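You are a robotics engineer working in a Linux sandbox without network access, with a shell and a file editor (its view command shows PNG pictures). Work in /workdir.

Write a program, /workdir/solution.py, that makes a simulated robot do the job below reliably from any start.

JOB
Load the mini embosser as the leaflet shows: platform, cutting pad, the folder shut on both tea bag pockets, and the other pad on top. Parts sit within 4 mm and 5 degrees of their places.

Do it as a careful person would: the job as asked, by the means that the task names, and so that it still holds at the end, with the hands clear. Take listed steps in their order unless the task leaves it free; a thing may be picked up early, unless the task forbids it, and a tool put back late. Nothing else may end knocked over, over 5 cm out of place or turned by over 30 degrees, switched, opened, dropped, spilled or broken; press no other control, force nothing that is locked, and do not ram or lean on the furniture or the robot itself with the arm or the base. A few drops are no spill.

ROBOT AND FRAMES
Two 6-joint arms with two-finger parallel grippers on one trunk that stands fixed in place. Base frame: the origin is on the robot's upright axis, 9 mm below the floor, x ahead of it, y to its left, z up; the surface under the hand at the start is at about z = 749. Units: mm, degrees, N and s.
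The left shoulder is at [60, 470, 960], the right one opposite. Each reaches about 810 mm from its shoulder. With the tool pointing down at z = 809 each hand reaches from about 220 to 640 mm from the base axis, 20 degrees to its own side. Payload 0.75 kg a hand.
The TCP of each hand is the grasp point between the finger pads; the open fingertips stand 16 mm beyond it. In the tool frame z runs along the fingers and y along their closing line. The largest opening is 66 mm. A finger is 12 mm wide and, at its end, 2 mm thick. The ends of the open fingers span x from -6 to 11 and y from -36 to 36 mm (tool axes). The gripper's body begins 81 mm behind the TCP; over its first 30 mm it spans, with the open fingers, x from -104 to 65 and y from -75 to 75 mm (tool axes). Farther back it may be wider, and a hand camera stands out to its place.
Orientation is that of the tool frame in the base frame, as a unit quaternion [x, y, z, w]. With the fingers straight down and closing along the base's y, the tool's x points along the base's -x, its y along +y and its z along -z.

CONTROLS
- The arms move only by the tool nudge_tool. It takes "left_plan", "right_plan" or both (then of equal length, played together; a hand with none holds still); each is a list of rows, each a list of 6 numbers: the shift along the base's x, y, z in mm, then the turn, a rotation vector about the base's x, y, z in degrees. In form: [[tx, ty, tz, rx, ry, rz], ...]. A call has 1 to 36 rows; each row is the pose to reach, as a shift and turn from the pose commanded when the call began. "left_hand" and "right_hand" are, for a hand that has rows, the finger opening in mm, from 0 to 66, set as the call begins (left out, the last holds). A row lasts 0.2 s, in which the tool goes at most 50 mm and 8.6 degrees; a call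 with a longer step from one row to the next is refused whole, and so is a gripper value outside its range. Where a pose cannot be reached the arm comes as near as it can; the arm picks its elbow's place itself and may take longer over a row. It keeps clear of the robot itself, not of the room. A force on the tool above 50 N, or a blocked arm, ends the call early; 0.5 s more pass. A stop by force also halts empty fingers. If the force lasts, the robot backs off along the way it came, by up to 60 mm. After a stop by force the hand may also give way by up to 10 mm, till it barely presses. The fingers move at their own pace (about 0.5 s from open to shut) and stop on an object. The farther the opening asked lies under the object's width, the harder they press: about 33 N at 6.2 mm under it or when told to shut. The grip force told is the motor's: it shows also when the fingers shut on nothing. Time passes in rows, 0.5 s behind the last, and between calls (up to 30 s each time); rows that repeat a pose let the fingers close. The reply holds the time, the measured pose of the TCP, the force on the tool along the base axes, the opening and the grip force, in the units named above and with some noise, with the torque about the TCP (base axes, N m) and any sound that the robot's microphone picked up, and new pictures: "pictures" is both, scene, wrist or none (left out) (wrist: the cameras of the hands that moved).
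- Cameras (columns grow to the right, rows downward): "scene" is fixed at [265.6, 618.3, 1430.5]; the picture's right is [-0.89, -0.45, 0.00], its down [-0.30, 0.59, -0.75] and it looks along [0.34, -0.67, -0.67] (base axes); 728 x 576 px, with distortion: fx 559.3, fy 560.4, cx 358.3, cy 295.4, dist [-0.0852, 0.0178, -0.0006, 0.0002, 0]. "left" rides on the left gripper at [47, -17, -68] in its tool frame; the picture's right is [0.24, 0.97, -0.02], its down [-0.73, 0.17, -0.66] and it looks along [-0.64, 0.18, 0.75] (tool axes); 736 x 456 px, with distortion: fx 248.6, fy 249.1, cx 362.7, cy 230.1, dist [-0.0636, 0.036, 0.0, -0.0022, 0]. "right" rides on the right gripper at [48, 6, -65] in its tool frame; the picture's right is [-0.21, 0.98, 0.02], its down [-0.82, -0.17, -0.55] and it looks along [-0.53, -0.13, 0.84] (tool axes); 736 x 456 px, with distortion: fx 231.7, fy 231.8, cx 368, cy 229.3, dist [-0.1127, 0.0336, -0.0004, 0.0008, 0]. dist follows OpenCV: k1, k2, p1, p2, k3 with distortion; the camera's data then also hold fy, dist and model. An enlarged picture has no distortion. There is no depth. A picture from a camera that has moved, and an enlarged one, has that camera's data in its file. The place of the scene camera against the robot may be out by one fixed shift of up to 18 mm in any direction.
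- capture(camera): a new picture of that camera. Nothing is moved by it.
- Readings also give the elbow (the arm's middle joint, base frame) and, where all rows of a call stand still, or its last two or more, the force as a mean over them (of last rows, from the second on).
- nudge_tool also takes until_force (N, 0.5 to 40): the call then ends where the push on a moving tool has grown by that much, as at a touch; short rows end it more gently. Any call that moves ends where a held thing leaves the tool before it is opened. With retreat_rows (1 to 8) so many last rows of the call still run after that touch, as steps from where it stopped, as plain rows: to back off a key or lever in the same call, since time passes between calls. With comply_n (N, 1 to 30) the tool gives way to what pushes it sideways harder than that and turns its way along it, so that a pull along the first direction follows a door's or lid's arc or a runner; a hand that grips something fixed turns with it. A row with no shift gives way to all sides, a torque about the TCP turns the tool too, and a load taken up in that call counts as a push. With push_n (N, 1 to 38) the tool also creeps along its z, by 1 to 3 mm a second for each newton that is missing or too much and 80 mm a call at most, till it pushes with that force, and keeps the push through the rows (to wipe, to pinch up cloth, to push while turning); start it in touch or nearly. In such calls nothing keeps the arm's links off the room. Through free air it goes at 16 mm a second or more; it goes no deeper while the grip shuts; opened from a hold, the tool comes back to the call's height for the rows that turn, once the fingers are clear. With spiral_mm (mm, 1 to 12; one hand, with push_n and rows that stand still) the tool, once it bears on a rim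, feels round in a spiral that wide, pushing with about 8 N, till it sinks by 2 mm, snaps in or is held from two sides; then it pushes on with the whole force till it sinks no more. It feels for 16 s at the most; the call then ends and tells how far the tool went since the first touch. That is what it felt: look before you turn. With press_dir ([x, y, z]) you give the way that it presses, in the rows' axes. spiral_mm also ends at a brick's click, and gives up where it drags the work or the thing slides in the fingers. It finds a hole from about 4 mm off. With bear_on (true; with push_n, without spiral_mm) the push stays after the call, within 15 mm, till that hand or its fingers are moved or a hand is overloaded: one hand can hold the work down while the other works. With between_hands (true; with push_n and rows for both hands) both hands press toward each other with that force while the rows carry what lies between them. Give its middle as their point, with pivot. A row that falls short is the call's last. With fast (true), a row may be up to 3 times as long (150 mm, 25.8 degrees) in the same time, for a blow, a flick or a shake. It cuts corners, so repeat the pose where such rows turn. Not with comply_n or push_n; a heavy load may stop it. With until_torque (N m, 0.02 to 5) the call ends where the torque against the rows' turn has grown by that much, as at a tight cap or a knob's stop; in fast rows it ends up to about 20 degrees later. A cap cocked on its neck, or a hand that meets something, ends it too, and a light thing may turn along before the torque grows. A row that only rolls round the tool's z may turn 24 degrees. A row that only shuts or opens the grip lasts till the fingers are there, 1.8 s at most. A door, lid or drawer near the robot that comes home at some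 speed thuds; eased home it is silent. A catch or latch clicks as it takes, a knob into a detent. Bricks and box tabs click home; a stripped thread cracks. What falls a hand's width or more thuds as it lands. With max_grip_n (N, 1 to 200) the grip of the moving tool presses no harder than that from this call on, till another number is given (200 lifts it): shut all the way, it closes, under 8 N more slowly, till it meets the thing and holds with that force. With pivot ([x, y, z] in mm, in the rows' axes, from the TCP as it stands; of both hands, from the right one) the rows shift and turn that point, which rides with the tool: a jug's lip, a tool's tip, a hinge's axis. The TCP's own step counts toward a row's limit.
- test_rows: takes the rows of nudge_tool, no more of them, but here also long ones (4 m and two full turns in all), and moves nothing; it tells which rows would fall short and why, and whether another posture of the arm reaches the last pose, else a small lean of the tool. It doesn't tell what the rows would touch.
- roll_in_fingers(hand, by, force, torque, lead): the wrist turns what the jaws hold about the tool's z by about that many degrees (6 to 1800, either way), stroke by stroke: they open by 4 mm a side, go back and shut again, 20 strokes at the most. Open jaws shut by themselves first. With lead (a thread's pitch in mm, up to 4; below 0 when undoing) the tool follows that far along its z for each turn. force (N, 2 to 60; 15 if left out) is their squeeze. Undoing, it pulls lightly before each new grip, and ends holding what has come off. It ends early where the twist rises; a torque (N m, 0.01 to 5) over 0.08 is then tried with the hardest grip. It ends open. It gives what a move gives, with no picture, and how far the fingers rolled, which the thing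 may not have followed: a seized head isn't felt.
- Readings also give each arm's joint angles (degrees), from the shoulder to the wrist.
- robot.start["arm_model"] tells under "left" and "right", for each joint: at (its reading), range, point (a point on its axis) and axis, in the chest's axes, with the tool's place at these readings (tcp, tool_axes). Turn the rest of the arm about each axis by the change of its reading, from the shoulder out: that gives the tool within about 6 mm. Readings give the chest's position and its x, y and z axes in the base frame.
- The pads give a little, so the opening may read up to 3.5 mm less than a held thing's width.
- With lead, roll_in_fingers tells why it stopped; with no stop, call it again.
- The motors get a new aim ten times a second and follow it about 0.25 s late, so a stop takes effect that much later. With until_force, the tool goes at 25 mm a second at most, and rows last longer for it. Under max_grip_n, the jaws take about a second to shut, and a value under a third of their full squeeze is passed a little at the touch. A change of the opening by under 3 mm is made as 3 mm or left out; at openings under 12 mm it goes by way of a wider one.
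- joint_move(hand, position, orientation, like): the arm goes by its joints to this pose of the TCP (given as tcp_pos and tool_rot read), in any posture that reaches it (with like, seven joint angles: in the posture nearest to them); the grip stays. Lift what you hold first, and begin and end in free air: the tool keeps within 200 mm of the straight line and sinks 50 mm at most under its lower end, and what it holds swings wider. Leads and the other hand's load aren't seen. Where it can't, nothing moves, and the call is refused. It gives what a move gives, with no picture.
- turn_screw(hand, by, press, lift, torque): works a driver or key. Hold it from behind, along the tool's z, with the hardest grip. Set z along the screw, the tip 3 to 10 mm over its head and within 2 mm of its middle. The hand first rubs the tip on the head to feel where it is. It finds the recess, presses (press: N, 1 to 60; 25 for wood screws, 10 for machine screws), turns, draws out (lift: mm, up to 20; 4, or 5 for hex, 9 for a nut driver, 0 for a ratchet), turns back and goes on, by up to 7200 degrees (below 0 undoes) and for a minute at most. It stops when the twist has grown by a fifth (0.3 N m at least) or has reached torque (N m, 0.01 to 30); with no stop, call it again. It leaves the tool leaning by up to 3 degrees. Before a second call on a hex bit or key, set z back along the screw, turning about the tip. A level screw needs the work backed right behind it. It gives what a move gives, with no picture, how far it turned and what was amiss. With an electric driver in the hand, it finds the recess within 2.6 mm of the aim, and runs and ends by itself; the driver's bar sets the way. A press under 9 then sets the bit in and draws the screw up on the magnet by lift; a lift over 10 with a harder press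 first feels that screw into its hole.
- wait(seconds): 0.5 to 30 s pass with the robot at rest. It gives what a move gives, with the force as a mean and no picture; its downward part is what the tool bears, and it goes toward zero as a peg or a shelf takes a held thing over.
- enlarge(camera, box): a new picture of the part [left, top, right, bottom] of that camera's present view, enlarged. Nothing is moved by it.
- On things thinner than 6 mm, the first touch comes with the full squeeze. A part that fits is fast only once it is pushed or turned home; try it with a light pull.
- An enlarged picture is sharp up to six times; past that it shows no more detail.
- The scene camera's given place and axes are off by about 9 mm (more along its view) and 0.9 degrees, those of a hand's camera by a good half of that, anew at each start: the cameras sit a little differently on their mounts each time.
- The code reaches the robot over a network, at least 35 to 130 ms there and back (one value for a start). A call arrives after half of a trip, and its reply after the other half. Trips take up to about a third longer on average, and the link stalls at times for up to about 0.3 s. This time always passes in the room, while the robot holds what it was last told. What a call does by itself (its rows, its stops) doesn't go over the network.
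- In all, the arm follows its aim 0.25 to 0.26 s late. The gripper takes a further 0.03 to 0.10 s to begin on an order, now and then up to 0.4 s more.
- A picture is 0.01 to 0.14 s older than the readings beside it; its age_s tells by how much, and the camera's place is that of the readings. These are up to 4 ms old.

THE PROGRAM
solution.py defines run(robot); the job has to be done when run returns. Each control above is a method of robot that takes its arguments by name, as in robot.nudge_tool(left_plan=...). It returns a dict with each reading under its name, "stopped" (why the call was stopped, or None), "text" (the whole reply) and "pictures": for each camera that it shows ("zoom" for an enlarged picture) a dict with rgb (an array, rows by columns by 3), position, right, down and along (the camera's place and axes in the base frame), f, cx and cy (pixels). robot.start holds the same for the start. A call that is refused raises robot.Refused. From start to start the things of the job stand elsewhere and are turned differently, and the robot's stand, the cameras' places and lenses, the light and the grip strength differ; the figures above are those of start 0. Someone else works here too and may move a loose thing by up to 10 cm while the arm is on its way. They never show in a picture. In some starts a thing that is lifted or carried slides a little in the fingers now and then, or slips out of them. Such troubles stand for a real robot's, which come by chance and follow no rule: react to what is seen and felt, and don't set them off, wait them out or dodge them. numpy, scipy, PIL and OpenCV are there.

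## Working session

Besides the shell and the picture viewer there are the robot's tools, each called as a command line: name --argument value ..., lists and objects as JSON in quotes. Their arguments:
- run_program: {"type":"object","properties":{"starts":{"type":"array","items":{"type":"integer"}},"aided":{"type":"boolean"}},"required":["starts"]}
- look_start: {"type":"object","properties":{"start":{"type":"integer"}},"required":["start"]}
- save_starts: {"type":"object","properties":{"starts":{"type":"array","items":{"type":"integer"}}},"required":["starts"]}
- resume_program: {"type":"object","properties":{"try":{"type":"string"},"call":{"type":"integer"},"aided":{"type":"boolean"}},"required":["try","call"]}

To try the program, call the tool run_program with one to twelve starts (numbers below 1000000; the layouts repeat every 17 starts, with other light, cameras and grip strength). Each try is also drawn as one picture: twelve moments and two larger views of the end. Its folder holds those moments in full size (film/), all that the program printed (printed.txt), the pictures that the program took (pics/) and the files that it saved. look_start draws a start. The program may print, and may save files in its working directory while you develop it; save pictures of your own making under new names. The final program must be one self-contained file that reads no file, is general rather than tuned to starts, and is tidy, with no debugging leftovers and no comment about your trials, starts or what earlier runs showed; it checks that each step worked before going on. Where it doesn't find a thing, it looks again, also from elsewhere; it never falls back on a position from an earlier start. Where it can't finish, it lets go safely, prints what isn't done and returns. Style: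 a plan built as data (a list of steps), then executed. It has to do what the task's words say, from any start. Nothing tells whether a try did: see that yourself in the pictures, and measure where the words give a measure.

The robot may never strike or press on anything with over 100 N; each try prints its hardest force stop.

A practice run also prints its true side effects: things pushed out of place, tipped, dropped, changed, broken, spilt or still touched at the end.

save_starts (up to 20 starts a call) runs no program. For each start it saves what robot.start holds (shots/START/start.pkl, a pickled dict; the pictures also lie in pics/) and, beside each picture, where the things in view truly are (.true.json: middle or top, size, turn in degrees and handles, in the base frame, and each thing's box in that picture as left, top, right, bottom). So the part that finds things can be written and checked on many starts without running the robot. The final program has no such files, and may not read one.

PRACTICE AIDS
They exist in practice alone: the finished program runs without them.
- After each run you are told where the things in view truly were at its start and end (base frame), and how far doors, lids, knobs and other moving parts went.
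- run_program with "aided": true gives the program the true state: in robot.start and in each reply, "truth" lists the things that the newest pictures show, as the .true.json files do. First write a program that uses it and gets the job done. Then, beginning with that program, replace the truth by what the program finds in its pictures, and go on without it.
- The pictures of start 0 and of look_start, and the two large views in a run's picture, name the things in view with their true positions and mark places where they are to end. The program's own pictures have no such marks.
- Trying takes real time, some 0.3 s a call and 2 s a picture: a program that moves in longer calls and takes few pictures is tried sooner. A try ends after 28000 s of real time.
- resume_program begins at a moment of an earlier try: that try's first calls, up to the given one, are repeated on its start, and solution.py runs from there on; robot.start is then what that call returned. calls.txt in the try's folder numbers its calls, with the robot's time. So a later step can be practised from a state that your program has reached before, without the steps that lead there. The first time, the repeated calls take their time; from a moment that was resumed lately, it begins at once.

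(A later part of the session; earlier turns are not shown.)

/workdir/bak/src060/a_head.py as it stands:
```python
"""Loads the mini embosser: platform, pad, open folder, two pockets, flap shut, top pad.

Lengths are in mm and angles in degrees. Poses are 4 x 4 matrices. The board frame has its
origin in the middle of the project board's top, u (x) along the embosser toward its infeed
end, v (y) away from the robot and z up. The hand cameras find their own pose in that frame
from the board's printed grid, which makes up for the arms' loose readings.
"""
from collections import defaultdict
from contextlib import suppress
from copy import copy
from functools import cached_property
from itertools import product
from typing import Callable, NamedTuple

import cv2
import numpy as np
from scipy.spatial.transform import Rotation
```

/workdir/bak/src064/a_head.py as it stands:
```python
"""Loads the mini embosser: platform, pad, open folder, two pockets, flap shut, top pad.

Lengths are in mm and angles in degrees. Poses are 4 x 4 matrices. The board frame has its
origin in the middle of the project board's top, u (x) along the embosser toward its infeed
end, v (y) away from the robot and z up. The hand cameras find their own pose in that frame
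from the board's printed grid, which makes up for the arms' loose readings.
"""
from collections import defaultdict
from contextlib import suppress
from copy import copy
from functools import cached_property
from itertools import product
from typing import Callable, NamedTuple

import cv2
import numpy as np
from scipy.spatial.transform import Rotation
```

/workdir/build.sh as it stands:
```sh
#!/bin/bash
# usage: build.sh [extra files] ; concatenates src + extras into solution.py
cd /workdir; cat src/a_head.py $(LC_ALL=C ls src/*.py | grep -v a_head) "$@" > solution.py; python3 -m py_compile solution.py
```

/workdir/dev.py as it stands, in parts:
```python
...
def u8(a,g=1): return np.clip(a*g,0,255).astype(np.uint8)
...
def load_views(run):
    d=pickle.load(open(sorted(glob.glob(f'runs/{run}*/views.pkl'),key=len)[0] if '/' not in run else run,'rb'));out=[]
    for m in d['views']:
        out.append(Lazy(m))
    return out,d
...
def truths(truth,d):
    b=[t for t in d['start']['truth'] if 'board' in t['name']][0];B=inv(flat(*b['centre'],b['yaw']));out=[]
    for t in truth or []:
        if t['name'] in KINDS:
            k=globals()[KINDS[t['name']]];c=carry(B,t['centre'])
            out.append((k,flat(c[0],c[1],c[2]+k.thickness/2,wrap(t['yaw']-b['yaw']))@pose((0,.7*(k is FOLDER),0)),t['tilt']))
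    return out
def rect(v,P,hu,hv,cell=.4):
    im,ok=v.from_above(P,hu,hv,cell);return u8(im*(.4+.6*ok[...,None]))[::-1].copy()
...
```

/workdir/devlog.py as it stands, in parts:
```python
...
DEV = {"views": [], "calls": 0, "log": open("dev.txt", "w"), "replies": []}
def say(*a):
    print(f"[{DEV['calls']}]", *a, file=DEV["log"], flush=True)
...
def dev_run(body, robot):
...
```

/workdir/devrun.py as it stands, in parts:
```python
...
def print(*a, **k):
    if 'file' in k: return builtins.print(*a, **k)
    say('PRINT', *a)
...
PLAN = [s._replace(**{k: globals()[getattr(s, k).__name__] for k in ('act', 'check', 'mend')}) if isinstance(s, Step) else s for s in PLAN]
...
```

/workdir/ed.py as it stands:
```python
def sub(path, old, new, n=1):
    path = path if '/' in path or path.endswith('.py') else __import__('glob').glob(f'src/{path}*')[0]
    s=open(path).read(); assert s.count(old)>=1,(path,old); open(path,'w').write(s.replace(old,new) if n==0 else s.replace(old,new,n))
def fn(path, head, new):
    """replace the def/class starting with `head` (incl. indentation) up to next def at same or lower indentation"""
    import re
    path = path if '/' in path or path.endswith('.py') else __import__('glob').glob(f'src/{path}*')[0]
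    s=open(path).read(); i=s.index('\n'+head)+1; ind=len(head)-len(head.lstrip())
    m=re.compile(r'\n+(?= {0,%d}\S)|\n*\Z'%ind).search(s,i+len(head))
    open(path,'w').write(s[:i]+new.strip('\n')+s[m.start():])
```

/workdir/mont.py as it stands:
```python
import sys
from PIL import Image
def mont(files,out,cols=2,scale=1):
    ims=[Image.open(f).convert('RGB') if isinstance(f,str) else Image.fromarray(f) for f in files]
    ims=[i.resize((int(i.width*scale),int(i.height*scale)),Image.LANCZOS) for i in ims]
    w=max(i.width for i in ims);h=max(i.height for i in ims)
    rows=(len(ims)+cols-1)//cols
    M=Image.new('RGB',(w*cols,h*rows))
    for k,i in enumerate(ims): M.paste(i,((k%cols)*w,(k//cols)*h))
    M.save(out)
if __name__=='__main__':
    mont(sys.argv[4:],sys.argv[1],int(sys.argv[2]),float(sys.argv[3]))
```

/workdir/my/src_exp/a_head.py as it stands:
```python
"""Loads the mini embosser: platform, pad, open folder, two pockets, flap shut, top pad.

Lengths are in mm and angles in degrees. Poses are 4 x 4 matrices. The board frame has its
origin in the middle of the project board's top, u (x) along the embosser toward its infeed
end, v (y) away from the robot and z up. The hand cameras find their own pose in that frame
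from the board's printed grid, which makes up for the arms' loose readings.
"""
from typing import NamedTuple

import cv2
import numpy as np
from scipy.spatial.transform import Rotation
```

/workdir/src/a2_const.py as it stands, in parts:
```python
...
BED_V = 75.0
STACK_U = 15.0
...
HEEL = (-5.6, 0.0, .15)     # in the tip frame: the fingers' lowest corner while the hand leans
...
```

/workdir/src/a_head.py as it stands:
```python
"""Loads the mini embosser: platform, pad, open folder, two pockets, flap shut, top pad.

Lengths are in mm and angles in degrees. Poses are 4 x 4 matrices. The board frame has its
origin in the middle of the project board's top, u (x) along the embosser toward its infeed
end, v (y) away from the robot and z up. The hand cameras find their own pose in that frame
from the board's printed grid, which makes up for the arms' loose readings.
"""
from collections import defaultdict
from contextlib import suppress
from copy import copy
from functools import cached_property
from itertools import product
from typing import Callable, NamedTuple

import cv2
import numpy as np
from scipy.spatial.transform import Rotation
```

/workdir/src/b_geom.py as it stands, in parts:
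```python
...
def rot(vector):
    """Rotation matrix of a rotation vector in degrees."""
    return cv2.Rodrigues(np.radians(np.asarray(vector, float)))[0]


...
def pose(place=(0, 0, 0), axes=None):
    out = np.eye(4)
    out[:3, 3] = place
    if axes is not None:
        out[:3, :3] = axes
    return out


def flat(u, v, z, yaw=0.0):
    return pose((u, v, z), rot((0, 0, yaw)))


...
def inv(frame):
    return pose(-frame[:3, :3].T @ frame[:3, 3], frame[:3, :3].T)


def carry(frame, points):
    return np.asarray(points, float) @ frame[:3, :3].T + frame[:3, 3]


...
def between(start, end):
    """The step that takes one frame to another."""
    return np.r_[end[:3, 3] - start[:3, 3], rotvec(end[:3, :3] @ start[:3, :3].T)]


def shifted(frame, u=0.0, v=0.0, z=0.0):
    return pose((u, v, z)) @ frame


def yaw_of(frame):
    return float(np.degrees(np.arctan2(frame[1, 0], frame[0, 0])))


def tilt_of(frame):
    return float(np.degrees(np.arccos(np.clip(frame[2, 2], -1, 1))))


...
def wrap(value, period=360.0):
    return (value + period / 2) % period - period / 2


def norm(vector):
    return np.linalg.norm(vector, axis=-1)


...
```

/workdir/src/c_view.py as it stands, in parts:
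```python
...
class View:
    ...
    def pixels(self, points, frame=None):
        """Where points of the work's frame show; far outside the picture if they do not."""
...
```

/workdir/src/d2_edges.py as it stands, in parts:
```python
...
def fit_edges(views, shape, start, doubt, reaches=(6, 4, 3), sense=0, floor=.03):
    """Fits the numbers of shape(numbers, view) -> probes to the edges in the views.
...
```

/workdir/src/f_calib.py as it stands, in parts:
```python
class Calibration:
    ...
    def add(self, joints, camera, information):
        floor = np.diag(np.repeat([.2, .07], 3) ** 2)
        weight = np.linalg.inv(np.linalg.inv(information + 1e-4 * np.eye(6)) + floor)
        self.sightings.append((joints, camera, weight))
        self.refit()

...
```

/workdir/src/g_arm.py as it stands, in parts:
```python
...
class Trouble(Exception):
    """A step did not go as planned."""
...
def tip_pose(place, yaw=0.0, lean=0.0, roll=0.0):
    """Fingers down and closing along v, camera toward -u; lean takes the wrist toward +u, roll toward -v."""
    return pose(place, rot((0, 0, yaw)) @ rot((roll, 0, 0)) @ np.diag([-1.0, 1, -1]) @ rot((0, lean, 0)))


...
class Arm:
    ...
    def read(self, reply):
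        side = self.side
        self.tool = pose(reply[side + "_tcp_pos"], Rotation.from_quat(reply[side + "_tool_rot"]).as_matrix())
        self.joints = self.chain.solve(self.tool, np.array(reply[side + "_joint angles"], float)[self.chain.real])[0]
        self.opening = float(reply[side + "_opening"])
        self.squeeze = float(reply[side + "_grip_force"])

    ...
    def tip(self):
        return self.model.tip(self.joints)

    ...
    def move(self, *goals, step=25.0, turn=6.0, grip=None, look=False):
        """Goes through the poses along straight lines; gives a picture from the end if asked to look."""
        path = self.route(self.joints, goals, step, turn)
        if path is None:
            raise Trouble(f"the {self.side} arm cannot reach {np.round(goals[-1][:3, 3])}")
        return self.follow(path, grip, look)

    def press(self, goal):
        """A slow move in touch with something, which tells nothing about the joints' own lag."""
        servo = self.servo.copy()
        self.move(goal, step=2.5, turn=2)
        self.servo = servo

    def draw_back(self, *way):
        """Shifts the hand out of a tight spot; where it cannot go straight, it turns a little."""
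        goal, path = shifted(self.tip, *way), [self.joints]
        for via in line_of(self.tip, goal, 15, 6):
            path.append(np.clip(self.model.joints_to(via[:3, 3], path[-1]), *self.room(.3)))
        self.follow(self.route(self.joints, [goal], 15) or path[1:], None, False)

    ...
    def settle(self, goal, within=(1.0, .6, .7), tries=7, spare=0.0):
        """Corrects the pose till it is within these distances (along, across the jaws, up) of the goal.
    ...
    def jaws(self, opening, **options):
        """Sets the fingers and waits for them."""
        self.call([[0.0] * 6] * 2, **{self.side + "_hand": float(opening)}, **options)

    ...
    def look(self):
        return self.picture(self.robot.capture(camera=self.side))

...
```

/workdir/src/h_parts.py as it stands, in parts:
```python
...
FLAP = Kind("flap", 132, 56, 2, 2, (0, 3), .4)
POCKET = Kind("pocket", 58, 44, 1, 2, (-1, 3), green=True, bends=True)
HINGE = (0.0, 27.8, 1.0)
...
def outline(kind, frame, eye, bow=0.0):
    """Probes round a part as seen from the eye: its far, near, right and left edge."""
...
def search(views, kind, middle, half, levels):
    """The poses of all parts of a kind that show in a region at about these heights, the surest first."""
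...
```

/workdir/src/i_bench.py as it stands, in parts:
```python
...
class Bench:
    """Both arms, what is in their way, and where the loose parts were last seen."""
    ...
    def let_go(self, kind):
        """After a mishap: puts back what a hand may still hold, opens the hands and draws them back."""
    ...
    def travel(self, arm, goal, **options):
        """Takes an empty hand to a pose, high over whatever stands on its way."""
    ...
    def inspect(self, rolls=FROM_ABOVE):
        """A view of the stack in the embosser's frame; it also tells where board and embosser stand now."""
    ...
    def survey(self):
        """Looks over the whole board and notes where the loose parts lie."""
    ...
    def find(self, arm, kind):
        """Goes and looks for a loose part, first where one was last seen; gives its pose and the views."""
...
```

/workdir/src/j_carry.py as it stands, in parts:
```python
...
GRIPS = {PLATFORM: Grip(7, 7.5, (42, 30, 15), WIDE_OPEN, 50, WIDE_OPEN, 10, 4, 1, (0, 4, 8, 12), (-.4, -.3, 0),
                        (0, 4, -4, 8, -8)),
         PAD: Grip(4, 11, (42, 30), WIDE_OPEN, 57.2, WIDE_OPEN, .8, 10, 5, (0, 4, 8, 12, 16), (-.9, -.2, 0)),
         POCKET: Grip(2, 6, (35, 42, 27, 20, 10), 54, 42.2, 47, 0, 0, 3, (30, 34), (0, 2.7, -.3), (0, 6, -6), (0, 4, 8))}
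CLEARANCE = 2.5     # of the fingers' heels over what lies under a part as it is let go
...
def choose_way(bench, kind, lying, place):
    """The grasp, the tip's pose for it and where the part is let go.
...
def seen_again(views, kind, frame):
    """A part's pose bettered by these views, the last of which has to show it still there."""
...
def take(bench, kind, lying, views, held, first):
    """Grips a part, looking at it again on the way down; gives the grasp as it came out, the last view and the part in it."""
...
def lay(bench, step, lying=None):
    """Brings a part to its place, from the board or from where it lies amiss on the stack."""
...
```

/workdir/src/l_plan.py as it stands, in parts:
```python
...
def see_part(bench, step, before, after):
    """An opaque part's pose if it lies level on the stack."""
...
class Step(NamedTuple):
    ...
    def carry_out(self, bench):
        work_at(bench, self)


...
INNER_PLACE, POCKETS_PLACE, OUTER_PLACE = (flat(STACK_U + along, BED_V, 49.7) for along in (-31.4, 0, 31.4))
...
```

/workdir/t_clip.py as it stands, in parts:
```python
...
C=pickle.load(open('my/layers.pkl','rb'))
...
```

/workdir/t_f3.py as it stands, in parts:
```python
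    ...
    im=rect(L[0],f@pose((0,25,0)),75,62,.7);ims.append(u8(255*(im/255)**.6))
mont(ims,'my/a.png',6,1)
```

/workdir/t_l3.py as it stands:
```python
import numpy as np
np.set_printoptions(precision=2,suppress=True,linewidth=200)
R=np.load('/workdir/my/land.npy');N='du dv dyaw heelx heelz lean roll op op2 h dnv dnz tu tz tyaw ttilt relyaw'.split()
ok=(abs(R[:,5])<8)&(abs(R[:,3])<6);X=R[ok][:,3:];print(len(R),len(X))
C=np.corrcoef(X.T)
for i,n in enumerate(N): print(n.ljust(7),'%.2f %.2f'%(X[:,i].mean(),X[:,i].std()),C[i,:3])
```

```bash
cd /workdir && python3 - <<'E'
import glob,json,numpy as np,collections,re
Z=collections.defaultdict(list);S=collections.defaultdict(set);P=collections.defaultdict(list)
for d in glob.glob('shots/*'):
    T=[]
    for c in('scene','left','right'):
        try: T+=json.load(open(f'{d}/pics/000_{c}.true.json'))['things']
        except Exception: pass
    b=[t for t in T if 'board' in t['name']]
    if not b: continue
    for t in T:
        if 'centre' in t: Z[t['name']].append(t['centre'][2]-b[0]['centre'][2]);S[t['name']].add(str(t.get('size')))
for k in Z: print(k,len(Z[k]),round(np.mean(Z[k]),2),list(S[k])[:4])
z=[];tz=[]
for p in glob.glob('runs/0[67]*/dev.txt'):
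    for m in re.finditer(r'took pocket \[(.*?)\] \S+ t0 TRUE\[(.*?)\].* open (\S+)',open(p).read()):
        z.append((float(m[1].split()[2]),float(m[2].split()[2]),float(m[3])))
z=np.array(z);z=z[z[:,0]>6];print(len(z),z.mean(0),z.std(0),np.percentile(z[:,1],[5,25,50,75,95]))
E
python3 t_l2.py 072 && python3 t_l3.py; python3 t_l2.py 059 060 064 && python3 t_l3.py | head -4
```

```text
mini platform 78 6.92 ['[146.0, 58.0, 14.0]']
mini cutting pad 156 11.69 ['[146.0, 58.0, 3.0]']
mini embossing folder 78 13.23 ['[132.0, 56.0, 2.0]']
small tea bag pocket 156 10.69 ['[58.0, 44.0, 1.0]']
mini crank 78 66.31 ['None']
mini folder flap 78 13.23 ['None']
mini embosser 78 49.0 ['[275.0, 101.0, 98.0]']
mini roller 69 19.35 ['None']
grey project board 78 0.0 ['[660.0, 320.0, 24.0]']
leaflet 24 120.38 ['[420.0, 193.0, 265.0]']
63 [ 9.48412698 13.22222222 42.10952381] [1.13560086 2.94092332 0.23005471] [12.  13.  13.  14.  17.8]
14 14
du      0.76 1.39 [ 1.   -0.32 -0.71]
dv      23.29 1.49 [-0.32  1.   -0.07]
dyaw    0.17 2.98 [-0.71 -0.07  1.  ]
heelx   3.84 1.79 [0.12 0.19 0.17]
heelz   -5.97 0.78 [ 0.07 -0.21 -0.22]
lean    36.55 4.41 [ 0.59 -0.14 -0.22]
roll    30.00 0.00 [nan nan nan]
op      42.04 0.10 [-0.18  0.13  0.05]
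op2     47.06 0.16 [-0.19  0.25 -0.28]
h       2.78 0.71 [-0.31  0.25  0.18]
dnv     0.27 0.71 [ 0.19  0.4  -0.17]
dnz     0.15 0.31 [-0.08  0.51  0.06]
tu      0.58 0.72 [ 0.63 -0.15 -0.21]
tz      4.04 2.10 [ 0.69 -0.11 -0.7 ]
tyaw    -0.39 1.67 [-0.67  0.14  0.76]
ttilt   -1.07 2.94 [ 0.51  0.22 -0.51]
relyaw  0.25 1.01 [ 0.21  0.35 -0.15]
70 70
du      0.34 1.07 [ 1.  -0.1 -0.5]
dv      23.07 1.13 [-0.1   1.   -0.05]
dyaw    0.26 2.12 [-0.5  -0.05  1.  ]
numpy/lib/_function_base_impl.py:3065: RuntimeWarning: invalid value encountered in divide
  c /= stddev[:, None]
numpy/lib/_function_base_impl.py:3066: RuntimeWarning: invalid value encountered in divide
  c /= stddev[None, :]
```

```bash
cd /workdir && cat > sh3.py <<'E'
from dev import *
# usage: sh3.py halfbox scale cols run:call ... (crop round the tip)
ims=[];C={};h=int(sys.argv[1])
for a in sys.argv[4:]:
    run,c=a.split(':')
    if run not in C: C[run]=load_views(run)
    V,d=C[run];l=min(V,key=lambda l:abs(l.call-int(c)));v=l()
    x,y=v.pixels(v.tip[:3,3][None])[0].astype(int);im=np.pad(u8(255*(v.rgb/255)**.7),((h,h),(h,h),(0,0)))[y:y+2*h,x:x+2*h].copy()
    cv2.putText(im,f'{run[9:]}:{v.call}',(5,18),0,.5,(255,0,0),1);ims.append(im)
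mont(ims,'my/a.png',int(sys.argv[3]),float(sys.argv[2]))
E
python3 sh3.py 140 1.1 4 072_start101:146 072_start101:168 072_start103:113 072_start103:136 072_start104:195 072_start106:137 072_start110:161 072_start110:180
```

```text
(no output)
```

View /workdir/my/a.png

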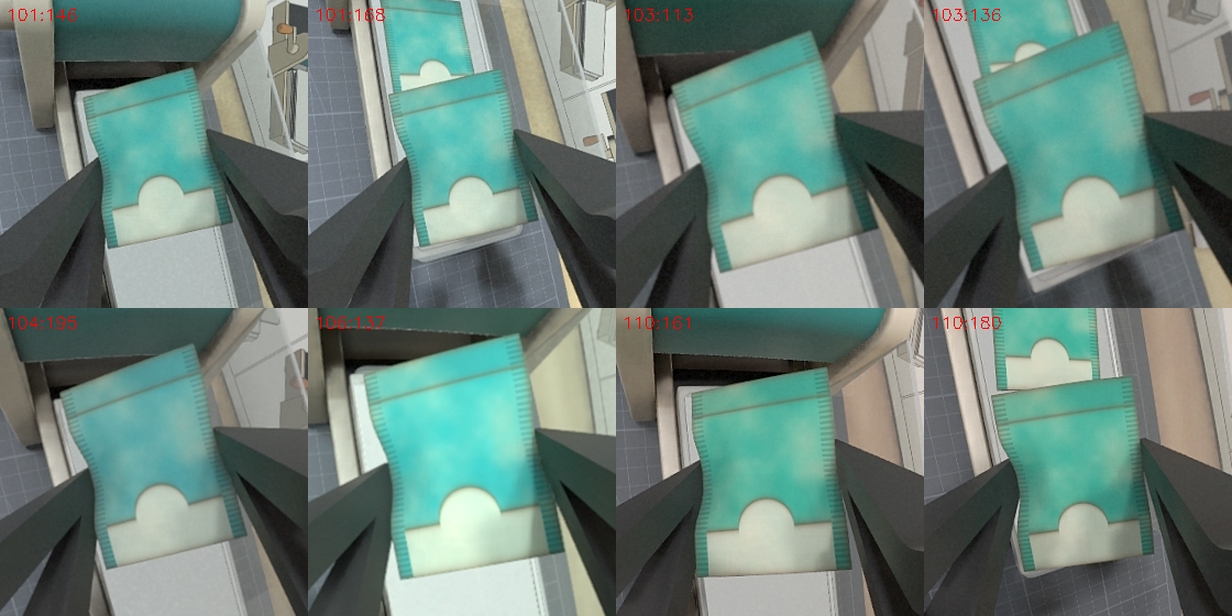

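```bash
cd /workdir && cat > t_pz.py <<'E'
from dev import *
import re
R=[]
for p in sorted(glob.glob('runs/064*/dev.txt')+glob.glob('runs/072*/dev.txt')):
    run=p[5:-8];V=None
    for m in re.finditer(r'\[(\d+)\] took pocket \[(.*?)\] (\S+) t0 ',open(p).read()):
        c=int(m[1]);f=flat(*np.array(m[2].split(),float),float(m[3]))
        if f[2,3]<6: continue
        if V is None: V,d=load_views(run)
        W=[l() for l in V if c-14<l.call<=c and norm(l.m['tip'][:2,3]-f[:2,3])<70]
        def probes(s,view): return np.vstack(outline(POCKET._replace(length=58+s[5],width=44+s[6]),f@flat(*s[:4]),view.frame[:3,3],s[4]))
        s=fit_edges(W,probes,np.zeros(7),(2,2,3,2,2,2,2),(5,3,3))[0]
        R.append((f[2,3],f[2,3]+s[2],*s[4:],len(W)))
R=np.array(R);print(len(R),R.mean(0),R.std(0))
V,d=load_views('064_start77');W=[l() for l in V if l.side=='right'][-14:]
ims=[]
for v in W:
    if v.tip[1,3]<0 and v.tip[2,3]>50: ims.append(rect(v,flat(110,-50,10),200,100,.5))
V,d=load_views('072_start100');W=[l() for l in V if l.side=='right' and 459<=l.call<=467]
ims=[]
for v in W[::2]:
    im=rect(v,flat(100,-50,10),220,90,1/1.5);im=u8(255*(im/255)**.6)
    for u in range(-100,320,50): cv2.line(im,(int((u+120)*1.5),0),(int((u+120)*1.5),8),(255,0,0));cv2.putText(im,str(u),(int((u+120)*1.5),20),0,.4,(255,0,0))
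    for w in range(-125,40,25): cv2.line(im,(0,int((40-w)*1.5)),(8,int((40-w)*1.5)),(255,0,0));cv2.putText(im,str(w),(10,int((40-w)*1.5)),0,.4,(255,0,0))
    ims.append(im)
mont(ims,'my/a.png',2,1)
E
python3 t_pz.py
```

```text
34 [ 9.19 11.16  0.4  -0.43 -0.34  2.97] [0.54 0.72 0.31 0.47 0.28 0.17]
```

View /workdir/my/a.png

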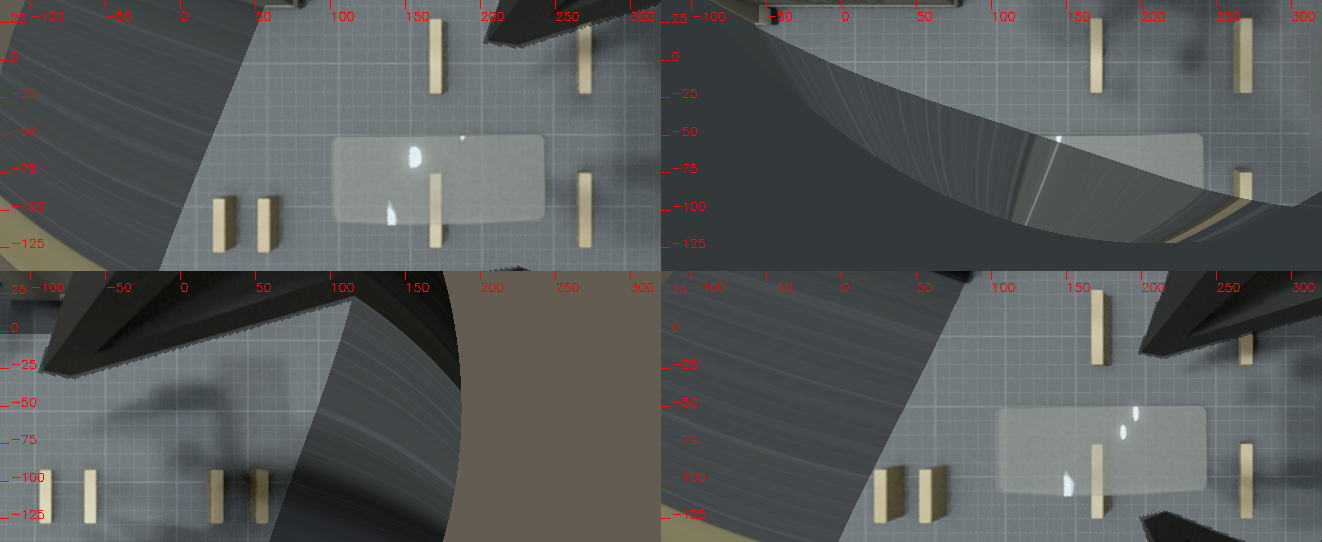

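```bash
cd /workdir && cat > t_pz.py <<'E'
from dev import *
import re
R=[];K0=POCKET
for p in sorted(glob.glob('runs/06[04]*/dev.txt')+glob.glob('runs/072*/dev.txt')):
    run=p[5:-8];V=None
    for m in re.finditer(r'\[(\d+)\] took pocket \[(.*?)\] (\S+) t(\d+) ',open(p).read()):
        c=int(m[1]);f=flat(*np.array(m[2].split(),float),float(m[3]))
        if V is None: V,d=load_views(run)
        W=[l() for l in V if c-14<l.call<=c and norm(l.m['tip'][:2,3]-f[:2,3])<70][-3:]
        T=min([t for t in truths(W[0].truth,d) if t[0] is POCKET],key=lambda t:norm(t[1][:2,3]-f[:2,3]));row=[T[2],T[1][2,3],f[2,3]]
        for K in (K0,K0._replace(length=57.5,width=43.6),K0._replace(length=57.2,width=43.4)):
            POCKET=K
            try:
                g=search(W[:1],K,f[:2,3],(60,60),(1,12))[0]
                for n in (2,3): g=seen_again(W[:n],K,g)
                row+=[g[2,3],tilt_of(g)]
            except Exception as e: row+=[np.nan]*2
        POCKET=K0;R.append(row)
R=np.array(R)
for name,ok in(('level',(R[:,0]<3)&(R[:,1]>8)),('tilted',R[:,0]>=3),('board',(R[:,0]<3)&(R[:,1]<8))):
    print(name,ok.sum(),np.nanmean(R[ok],0),np.nanstd(R[ok],0),np.isnan(R[ok]).sum(0))
E
python3 t_pz.py
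```

```text
level 52 [ 0.   11.08  9.23 10.37  0.   11.3   0.   11.76  0.  ] [0.   0.49 0.56 0.33 0.   0.32 0.   0.32 0.  ] [0 0 0 1 1 1 1 1 1]
tilted 9 [16.11 10.28  7.93  9.81 16.97 10.6  16.36 11.02 16.11] [1.45 0.92 0.66 0.61 1.75 0.55 1.54 0.53 1.42] [0 0 0 0 0 0 0 0 0]
board 0 [nan nan nan nan nan nan nan nan nan] [nan nan nan nan nan nan nan nan nan] [0 0 0 0 0 0 0 0 0]/workdir/t_pz.py:21: RuntimeWarning: Mean of empty slice
  print(name,ok.sum(),np.nanmean(R[ok],0),np.nanstd(R[ok],0),np.isnan(R[ok]).sum(0))
numpy/lib/_nanfunctions_impl.py:2015: RuntimeWarning: Degrees of freedom <= 0 for slice.
  var = nanvar(a, axis=axis, dtype=dtype, out=out, ddof=ddof,
```

```bash
cd /workdir && cat > my/r.py <<'E'

def tp(near):
    B = DEV['B']
    ts = [t for t in DEV['last'].get('truth') or [] if 'pocket' in t['name']]
    if not ts: return None
    t = min(ts, key=lambda t: norm(carry(B, t['centre']) - near[:3, 3]))
    return np.r_[carry(B, t['centre']).round(1), wrap(t['yaw'] - yaw_of(inv(B))), t['tilt']]


def put_back(bench, seen, stand):
    arm = bench.right
    held = tip_pose((3, 0, -1), 0, 35) @ inv(pose(HEEL))
    bench.travel(arm, shifted(seen @ held, z=20), grip=50)
    for deeper in (1, 2, 3):
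        arm.move(shifted(seen @ held, z=3), step=8); arm.settle(shifted(seen @ held, z=3), (2, .8, 1))
        arm.press(shifted(seen @ held, z=-deeper)); arm.jaws(42)
        arm.move(shifted(arm.tip, z=15), step=5, look=True)
        if tp(seen)[2] > seen[2, 3] + 6: break
        say('missed', deeper); arm.jaws(50)
    else:
        raise Trouble('no pick')
    arm.move(shifted(arm.tip, 30, -100, 10), shifted(stand @ held, z=15), shifted(stand @ held, z=2)); arm.settle(shifted(stand @ held, z=1), (2, 2, 1.5), tries=2)
    arm.jaws(50); arm.draw_back(8, 0, 40)


def trials(robot):
    global CLEARANCE
    bench = Bench(robot); arm = bench.right
    DEV['B'] = inv(flat(*[(*t['centre'], t['yaw']) for t in robot.start['truth'] if 'board' in t['name']][0]))
    for step in PLAN[:3]: step.carry_out(bench)
    base = GRIPS[POCKET]; stand = flat(40, -110, 11)
    bench.loose[POCKET].sort(key=lambda f: -f[0, 3])
    for name, changes, clearance in VARIANTS * ROUNDS:
        GRIPS[POCKET] = base._replace(**changes); CLEARANCE = clearance
        step = PLAN[5]._replace(place=flat(STACK_U, BED_V, 44.7))
        try:
            lay(bench, step)
            seen = see_part(bench, step, None, bench.inspect())
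            say('TRIAL', name, *between(step.place, seen)[[0, 1, 5]].round(1))
            put_back(bench, seen, stand); bench.loose[POCKET][0] = stand
        except Trouble as t:
            say('FAIL', name, t); bench.let_go(POCKET); bench.mishaps[POCKET] = 0
            if 'no pick' in str(t): break
VARIANTS = [('A', {}, 2.5), ('B', dict(depth=3, drop=0), 1.3), ('C', dict(depth=3, drop=0, shut=43.2), 1.3), ('D', dict(shut=43.2), 2.5)]
ROUNDS = 3
def run(robot):
    DEV['start'] = robot.start
    dev_run(trials, robot)
E
cat > t_tr.py <<'E'
import glob,re,sys,numpy as np,collections
np.set_printoptions(precision=2,suppress=True,linewidth=200)
R=collections.defaultdict(list);F=collections.Counter()
for pat in sys.argv[1:]:
  for p in sorted(glob.glob(f'runs/{pat}*/dev.txt')):
    for l in open(p):
        w=l.split()
        if 'TRIAL' in l: R[w[2]].append(np.array(w[3:6],float))
        if 'FAIL' in l: F[' '.join(w[2:10])]+=1
        if 'missed' in l: F['missed']+=1
        if 'Traceback' in l: F['Traceback '+p]+=1
for k in sorted(R):
    a=np.array(R[k]);print(k,len(a),'mean',a.mean(0),'sd',a.std(0,ddof=1),'max',abs(a-np.median(a,0)).max(0))
print(dict(F))
E
sed -i 's/POCKET = Kind("pocket", 58, 44,/POCKET = Kind("pocket", 57.7, 43.8,/' src/h_parts.py; ./build.sh devlog.py devrun.py my/r.py
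```

```text
(no output)
```

run_program --starts '[103,107]' --aided true

```text
start 103: the program ran to its end; ended at 421 s after 206 calls; force stops 0; side effects: none; picture: runs/074_start103/film.png
truly, at the start (base frame, mm): mini platform middle [488.0, -397.0, 752.0], turned -93.0 degrees; mini cutting pad middle [387.0, -361.0, 757.0], turned -94.0 degrees; mini embossing folder middle [292.0, 102.0, 758.0], turned -89.0 degrees; small tea bag pocket middle [291.0, -60.0, 756.0], turned -88.0 degrees; small tea bag pocket middle [284.0, -175.0, 756.0], turned -96.0 degrees; mini cutting pad middle [284.0, -355.0, 757.0], turned -92.0 degrees; mini crank middle [455.0, -53.0, 811.0], turned to -0.0 degrees (shut 0.0, open 360.0); mini folder flap middle [349.0, 103.0, 758.0], turned to 180.0 degrees (shut 0.0, open 180.0); mini embosser middle [475.0, -83.0, 794.0], turned -93.0 degrees; mini roller middle [476.0, -61.0, 764.0], turned to -0.0 degrees (shut 0.0, open 360.0); grey project board middle [396.0, -141.0, 745.0], turned -93.0 degrees; leaflet middle [700.0, -87.0, 866.0], turned -103.0 degrees
truly, at the end (base frame, mm): mini platform middle [469.0, -159.0, 782.0], turned -93.0 degrees; mini cutting pad middle [387.0, -360.0, 757.0], turned -94.0 degrees; mini embossing folder middle [292.0, 103.0, 758.0], turned -89.0 degrees; small tea bag pocket middle [464.0, -159.0, 789.0], turned -95.0 degrees; small tea bag pocket middle [281.0, -179.0, 756.0], turned -96.0 degrees; mini cutting pad middle [284.0, -354.0, 757.0], turned -92.0 degrees; mini embosser middle [474.0, -82.0, 794.0], turned -93.0 degrees; mini crank middle [455.0, -52.0, 811.0], turned to -0.2 degrees (shut 0.0, open 360.0); grey project board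 middle [396.0, -140.0, 745.0], turned -93.0 degrees; mini roller middle [475.0, -60.0, 764.0], turned to -0.2 degrees (shut 0.0, open 360.0); mini folder flap middle [348.0, 104.0, 758.0], turned to 180.0 degrees (shut 0.0, open 180.0); leaflet middle [700.0, -87.0, 866.0], turned -103.0 degrees
truly, parts that move: mini crank turns from 0 (shut) to 360 (open) degrees: -0 at the start, -0.2 to -0 on the way, -0.2 at the end; mini folder flap turns from 0 (shut) to 180 (open) degrees: 180 at the start, 180 to 180 on the way, 180 at the end; mini roller turns from 0 (shut) to 360 (open) degrees: -0 at the start, -0.2 to -0 on the way, -0.2 at the end

start 107: the program ran to its end; ended at 537 s after 248 calls; force stops 0; side effects: none; picture: runs/074_start107/film.png
truly, at the start (base frame, mm): mini platform middle [443.0, -326.0, 750.0], turned -95.0 degrees; mini cutting pad middle [364.0, -317.0, 754.0], turned -93.0 degrees; mini embossing folder middle [259.0, 142.0, 756.0], turned -92.0 degrees; small tea bag pocket middle [260.0, -19.0, 753.0], turned -87.0 degrees; small tea bag pocket middle [256.0, -133.0, 753.0], turned -95.0 degrees; mini cutting pad middle [261.0, -314.0, 754.0], turned -91.0 degrees; mini crank middle [425.0, -7.0, 809.0], turned to -0.0 degrees (shut 0.0, open 360.0); mini folder flap middle [316.0, 140.0, 756.0], turned to 180.0 degrees (shut 0.0, open 180.0); mini embosser middle [445.0, -37.0, 792.0], turned -92.0 degrees; mini roller middle [445.0, -14.0, 762.0], turned to -0.0 degrees (shut 0.0, open 360.0); grey project board middle [368.0, -97.0, 743.0], turned -92.0 degrees; leaflet middle [664.0, -144.0, 863.0], turned -90.0 degrees
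truly, at the end (base frame, mm): mini platform middle [444.0, -112.0, 780.0], turned -92.0 degrees; mini cutting pad middle [364.0, -317.0, 754.0], turned -93.0 degrees; mini embossing folder middle [259.0, 142.0, 756.0], turned -92.0 degrees; small tea bag pocket middle [326.0, -142.0, 745.0], turned -87.0 degrees; small tea bag pocket middle [331.0, -130.0, 743.0], turned -89.0 degrees; mini cutting pad middle [261.0, -314.0, 754.0], turned -91.0 degrees; grey project board middle [368.0, -97.0, 743.0], turned -92.0 degrees; mini embosser middle [445.0, -37.0, 792.0], turned -92.0 degrees; mini crank middle [425.0, -7.0, 809.0], turned to -0.1 degrees (shut 0.0, open 360.0); mini roller middle [446.0, -14.0, 762.0], turned to -0.1 degrees (shut 0.0, open 360.0); mini folder flap middle [316.0, 140.0, 756.0], turned to 180.0 degrees (shut 0.0, open 180.0); leaflet middle [664.0, -144.0, 863.0], turned -90.0 degrees
truly, parts that move: mini crank turns from 0 (shut) to 360 (open) degrees: -0 at the start, -0.1 to -0 on the way, -0.1 at the end; mini folder flap turns from 0 (shut) to 180 (open) degrees: 180 at the start, 180 to 180 on the way, 180 at the end; mini roller turns from 0 (shut) to 360 (open) degrees: -0 at the start, -0.1 to -0 on the way, -0.1 at the end
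```

```bash
cd /workdir && python3 t_tr.py 074; grep -h "TRIAL\|FAIL\|missed" runs/074*/dev.txt | tr '\n' ' ' | cut -c1-1200
```

```text
A 3 mean [ 1.  -0.6  1.2] sd [1.25 0.56 3.41] max [1.8 0.7 5.4]
B 2 mean [ 0.6 -1.8  0.5] sd [0.   1.27 0.14] max [0.  0.9 0.1]
{'B the pocket is not in the hand': 1, 'C the pocket is not in the hand': 1, 'D the pocket is not in the hand': 2, 'missed': 5, 'B no pick': 1, 'C the pocket is no longer where it': 3, 'A the pocket is no longer where it': 1, 'B the pocket is no longer where it': 2, 'D the pocket is no longer where it': 2, 'A the pocket is not in the hand': 1}
[64] TRIAL A 1.4 -1.2 2.7 [82] FAIL B the pocket is not in the hand [98] FAIL C the pocket is not in the hand [130] FAIL D the pocket is not in the hand [155] TRIAL A -0.4 -0.5 3.6 [185] TRIAL B 0.6 -2.7 0.4 [190] missed 1 [195] missed 2 [200] missed 3 [201] FAIL B no pick [63] TRIAL A 2.0 -0.1 -2.7 [69] missed 1 [76] missed 2 [105] TRIAL B 0.6 -0.9 0.6 [120] FAIL C the pocket is no longer where it was [148] FAIL D the pocket is not in the hand [162] FAIL A the pocket is no longer where it was [173] FAIL B the pocket is no longer where it was [184] FAIL C the pocket is no longer where it was [194] FAIL D the pocket is no longer where it was [210] FAIL A the pocket is not in the hand [222] FAIL B the pocket is no longer where it was [233] FAIL C the pocket is no longer where it was [243] FAIL D the pocket is no longer where it was 
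```

```bash
cd /workdir && cat > my/q.py <<'E'

def shot(bench, name):
    left, right = bench.left, bench.right
    v = left.look(); x, y = v.pixels(right.tip[:3, 3][None])[0]
    r = left.robot.enlarge(camera='left', box=[int(x - 90), int(max(0, y - 60)), int(x + 90), int(max(0, y - 60) + 112)])
    cv2.imwrite(name + '.png', np.asarray(r['pictures']['zoom']['rgb'])[..., 2::-1]); say(name, right.opening, right.squeeze, tp(right.tip))


def trials(robot):
    bench = Bench(robot); arm = bench.right
    DEV['B'] = inv(flat(*[(*t['centre'], t['yaw']) for t in robot.start['truth'] if 'board' in t['name']][0]))
    bench.survey()
    bench.loose[POCKET].sort(key=lambda f: f[0, 3])
    lying, views = bench.find(arm, POCKET)
    way = choose_way(bench, POCKET, lying, INNER_PLACE)
    bench.travel(bench.left, tip_pose((-150, -110, 45), 180, 70), grip=66)
    take(bench, POCKET, lying, views, *way[:2]); shot(bench, 'q0')
    arm.move(shifted(arm.tip, z=30)); shot(bench, 'q1')
    level = arm.tip
    arm.move(pose(level[:3, 3], rot((30, 0, 0)) @ level[:3, :3])); shot(bench, 'q2')
    arm.move(level); arm.jaws(39); shot(bench, 'q3')
    arm.jaws(36); shot(bench, 'q4')
    arm.jaws(43); shot(bench, 'q5')
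E
./build.sh devlog.py devrun.py my/r.py my/q.py
```

```text
(no output)
```

run_program --starts '[103]' --aided true

```text
start 103: the program ran to its end; ended at 102 s after 23 calls; force stops 0; side effects: emboss board is still touched; picture: runs/075_start103/film.png
truly, at the start (base frame, mm): mini platform middle [488.0, -397.0, 752.0], turned -93.0 degrees; mini cutting pad middle [387.0, -361.0, 757.0], turned -94.0 degrees; mini embossing folder middle [292.0, 102.0, 758.0], turned -89.0 degrees; small tea bag pocket middle [291.0, -60.0, 756.0], turned -88.0 degrees; small tea bag pocket middle [284.0, -175.0, 756.0], turned -96.0 degrees; mini cutting pad middle [284.0, -355.0, 757.0], turned -92.0 degrees; mini crank middle [455.0, -53.0, 811.0], turned to -0.0 degrees (shut 0.0, open 360.0); mini folder flap middle [349.0, 103.0, 758.0], turned to 180.0 degrees (shut 0.0, open 180.0); mini embosser middle [475.0, -83.0, 794.0], turned -93.0 degrees; mini roller middle [476.0, -61.0, 764.0], turned to -0.0 degrees (shut 0.0, open 360.0); grey project board middle [396.0, -141.0, 745.0], turned -93.0 degrees; leaflet middle [700.0, -87.0, 866.0], turned -103.0 degrees
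truly, at the end (base frame, mm): mini platform middle [489.0, -397.0, 752.0], turned -93.0 degrees; mini cutting pad middle [387.0, -361.0, 757.0], turned -94.0 degrees; mini embossing folder middle [287.0, 87.0, 758.0], turned -87.0 degrees; small tea bag pocket middle [293.0, -42.0, 756.0], turned -100.0 degrees; small tea bag pocket middle [284.0, -175.0, 756.0], turned -96.0 degrees; mini folder flap middle [344.0, 89.0, 758.0], turned to 180.0 degrees (shut 0.0, open 180.0); grey project board middle [396.0, -141.0, 745.0], turned -93.0 degrees; mini crank middle [455.0, -53.0, 811.0], turned to -0.0 degrees (shut 0.0, open 360.0); mini embosser middle [475.0, -83.0, 794.0], turned -93.0 degrees; mini roller middle [476.0, -61.0, 764.0], turned to -0.0 degrees (shut 0.0, open 360.0); leaflet middle [700.0, -87.0, 866.0], turned -103.0 degrees
truly, parts that move: mini crank turns from 0 (shut) to 360 (open) degrees: -0 at the start, -0 to -0 on the way, -0 at the end; mini folder flap turns from 0 (shut) to 180 (open) degrees: 180 at the start, 180 to 180 on the way, 180 at the end; mini roller turns from 0 (shut) to 360 (open) degrees: -0 at the start, -0 to -0 on the way, -0 at the end
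```

```bash
cd /workdir && cat runs/075*/dev.txt | cut -c1-150; python3 - <<'E'
from dev import *
mont([cv2.imread(f)[...,::-1] for f in sorted(glob.glob('runs/075*/q?.png'))],'my/a.png',3,.6)
E
```

```text
[23] Traceback (most recent call last):
  File "solution.py", line 2119, in dev_run
    try: body(Logged(robot))
         ~~~~^^^^^^^^^^^^^^^
  File "solution.py", line 2258, in trials
    take(bench, POCKET, lying, views, *way[:2]); shot(bench, 'q0')
    ~~~~^^^^^^^^^^^^^^^^^^^^^^^^^^^^^^^^^^^^^^^
  File "solution.py", line 2161, in g
    r = f(*a, **k); after(r, *a); return r
  File "solution.py", line 1583, in take
    lying = seen_again(views, kind, lying)
  File "solution.py", line 1556, in seen_again
    raise Trouble(f"the {kind.name} is no longer where it was")
<run_path>.Trouble: the pocket is no longer where it was

[23] PRINT  shot(bench, 'q0')
    ~~~~^^^^^^^^^^^^^^^^^^^^^^^^^^^^^^^^^^^^^^^
  File "solution.py", line 2161, in g
    r = f(*a, **k); after(r, *a); return r
  File "solution.py", line 1583, in take
    lying = seen_again(views, kind, lying)
  File "solution.py", line 1556, in seen_again
    raise Trouble(f"the {kind.name} is no longer where it was")
<run_path>.Trouble: the pocket is no longer where it was

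[23] cpu 21.725570467999997Traceback (most recent call last):
  File "<stdin>", line 2, in <module>
  File "/workdir/mont.py", line 6, in mont
    w=max(i.width for i in ims);h=max(i.height for i in ims)
ValueError: max() iterable argument is empty
```

View /workdir/my/a.png

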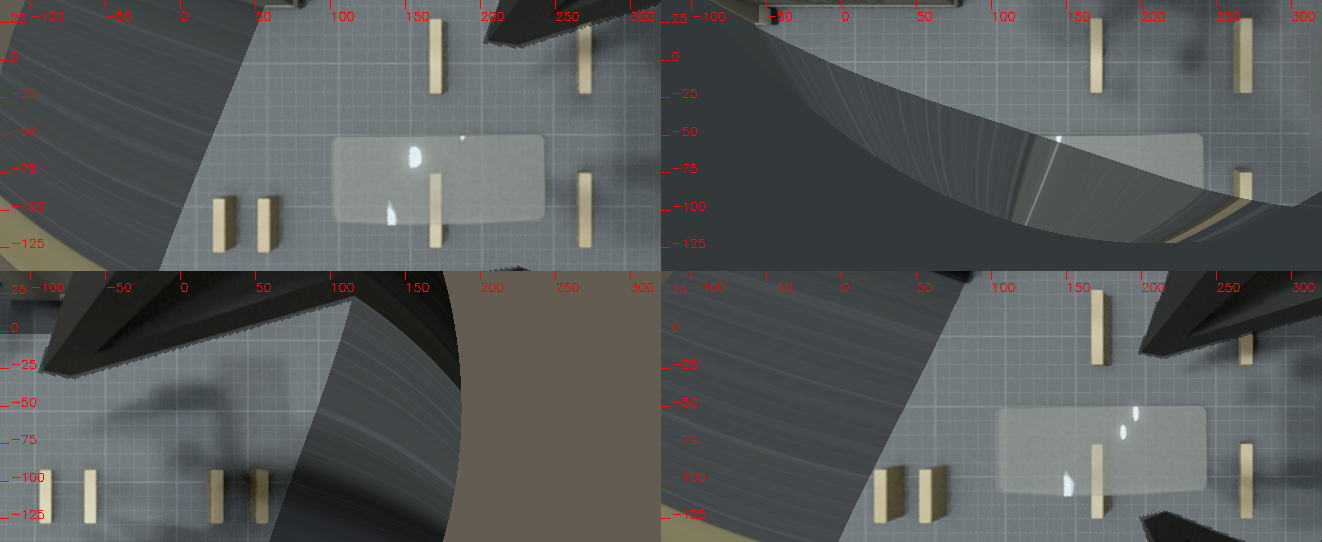

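```bash
cd /workdir && python3 - <<'E'
from ed import *
sub('my/q.py','''    bench.travel(bench.left, tip_pose((-150, -110, 45), 180, 70), grip=66)
    take(bench, POCKET, lying, views, *way[:2]); shot(bench, 'q0')
    arm.move(shifted(arm.tip, z=30)); shot(bench, 'q1')''','''    take(bench, POCKET, lying, views, *way[:2])
    arm.move(shifted(arm.tip, z=30), shifted(arm.tip, z=110))
    bench.travel(bench.left, tip_pose((-250, -110, 75), 180, -20) @ flat(0, 0, 0, 180), grip=66); shot(bench, 'q1')''')
sub('my/q.py',"tip_pose((-250, -110, 75), 180, -20) @ flat(0, 0, 0, 180)","tip_pose((-150, -110, 85), 10, 0)")
E
./build.sh devlog.py devrun.py my/r.py my/q.py
```

```text
(no output)
```

run_program --starts '[103]' --aided true

```text
start 103: the program ran to its end; ended at 117 s after 33 calls; force stops 0; side effects: mini pocket0 is still touched; picture: runs/076_start103/film.png
truly, at the start (base frame, mm): mini platform middle [488.0, -397.0, 752.0], turned -93.0 degrees; mini cutting pad middle [387.0, -361.0, 757.0], turned -94.0 degrees; mini embossing folder middle [292.0, 102.0, 758.0], turned -89.0 degrees; small tea bag pocket middle [291.0, -60.0, 756.0], turned -88.0 degrees; small tea bag pocket middle [284.0, -175.0, 756.0], turned -96.0 degrees; mini cutting pad middle [284.0, -355.0, 757.0], turned -92.0 degrees; mini crank middle [455.0, -53.0, 811.0], turned to -0.0 degrees (shut 0.0, open 360.0); mini folder flap middle [349.0, 103.0, 758.0], turned to 180.0 degrees (shut 0.0, open 180.0); mini embosser middle [475.0, -83.0, 794.0], turned -93.0 degrees; mini roller middle [476.0, -61.0, 764.0], turned to -0.0 degrees (shut 0.0, open 360.0); grey project board middle [396.0, -141.0, 745.0], turned -93.0 degrees; leaflet middle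 [700.0, -87.0, 866.0], turned -103.0 degrees
truly, at the end (base frame, mm): mini platform middle [488.0, -397.0, 752.0], turned -93.0 degrees; mini cutting pad middle [387.0, -361.0, 757.0], turned -94.0 degrees; mini embossing folder middle [292.0, 102.0, 758.0], turned -89.0 degrees; small tea bag pocket middle [299.0, -63.0, 870.0], turned -90.0 degrees; small tea bag pocket middle [284.0, -175.0, 756.0], turned -96.0 degrees; mini cutting pad middle [284.0, -355.0, 757.0], turned -92.0 degrees; mini folder flap middle [349.0, 103.0, 758.0], turned to 180.0 degrees (shut 0.0, open 180.0); mini crank middle [455.0, -53.0, 811.0], turned to -0.0 degrees (shut 0.0, open 360.0); grey project board middle [396.0, -141.0, 745.0], turned -93.0 degrees; mini roller middle [476.0, -61.0, 764.0], turned to -0.0 degrees (shut 0.0, open 360.0); mini embosser middle [475.0, -83.0, 794.0], turned -93.0 degrees; leaflet middle [700.0, -87.0, 866.0], turned -103.0 degrees
truly, parts that move: mini crank turns from 0 (shut) to 360 (open) degrees: -0 at the start, -0 to -0 on the way, -0 at the end; mini folder flap turns from 0 (shut) to 180 (open) degrees: 180 at the start, 180 to 180 on the way, 180 at the end; mini roller turns from 0 (shut) to 360 (open) degrees: -0 at the start, -0 to -0 on the way, -0 at the end
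```

```bash
cd /workdir && cat runs/076*/dev.txt | cut -c1-150; ls runs/076*/q?.png && python3 - <<'E'
from dev import *
mont([cv2.imread(f)[...,::-1].copy() for f in sorted(glob.glob('runs/076*/q?.png'))],'my/b.png',3,.6)
E
```

```text
[28] took pocket [ -74.7 -109.4   10.1] 4.9 t0 TRUE[ -76. -108.   13.] 4.0 t1  open 42.2 0.6 held [-1.89  0.   -1.33]
[33] q1 42.0 0.5 [ -72.8 -100.9  125.     3.     5. ]
[33] Traceback (most recent call last):
  File "solution.py", line 2119, in dev_run
    try: body(Logged(robot))
         ~~~~^^^^^^^^^^^^^^^
  File "solution.py", line 2261, in trials
    arm.move(pose(level[:3, 3], rot((30, 0, 0)) @ level[:3, :3])); shot(bench, 'q2')
    ~~~~~~~~^^^^^^^^^^^^^^^^^^^^^^^^^^^^^^^^^^^^^^^^^^^^^^^^^^^^^
  File "solution.py", line 789, in move
    raise Trouble(f"the {self.side} arm cannot reach {np.round(goals[-1][:3, 3])}")
<run_path>.Trouble: the right arm cannot reach [ -77. -107.  120.]

[33] PRINT ^^^^^^^^^^^^^^
  File "solution.py", line 2261, in trials
    arm.move(pose(level[:3, 3], rot((30, 0, 0)) @ level[:3, :3])); shot(bench, 'q2')
    ~~~~~~~~^^^^^^^^^^^^^^^^^^^^^^^^^^^^^^^^^^^^^^^^^^^^^^^^^^^^^
  File "solution.py", line 789, in move
    raise Trouble(f"the {self.side} arm cannot reach {np.round(goals[-1][:3, 3])}")
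<run_path>.Trouble: the right arm cannot reach [ -77. -107.  120.]

[33] cpu 21.229671726
runs/076_start103/q1.png
```

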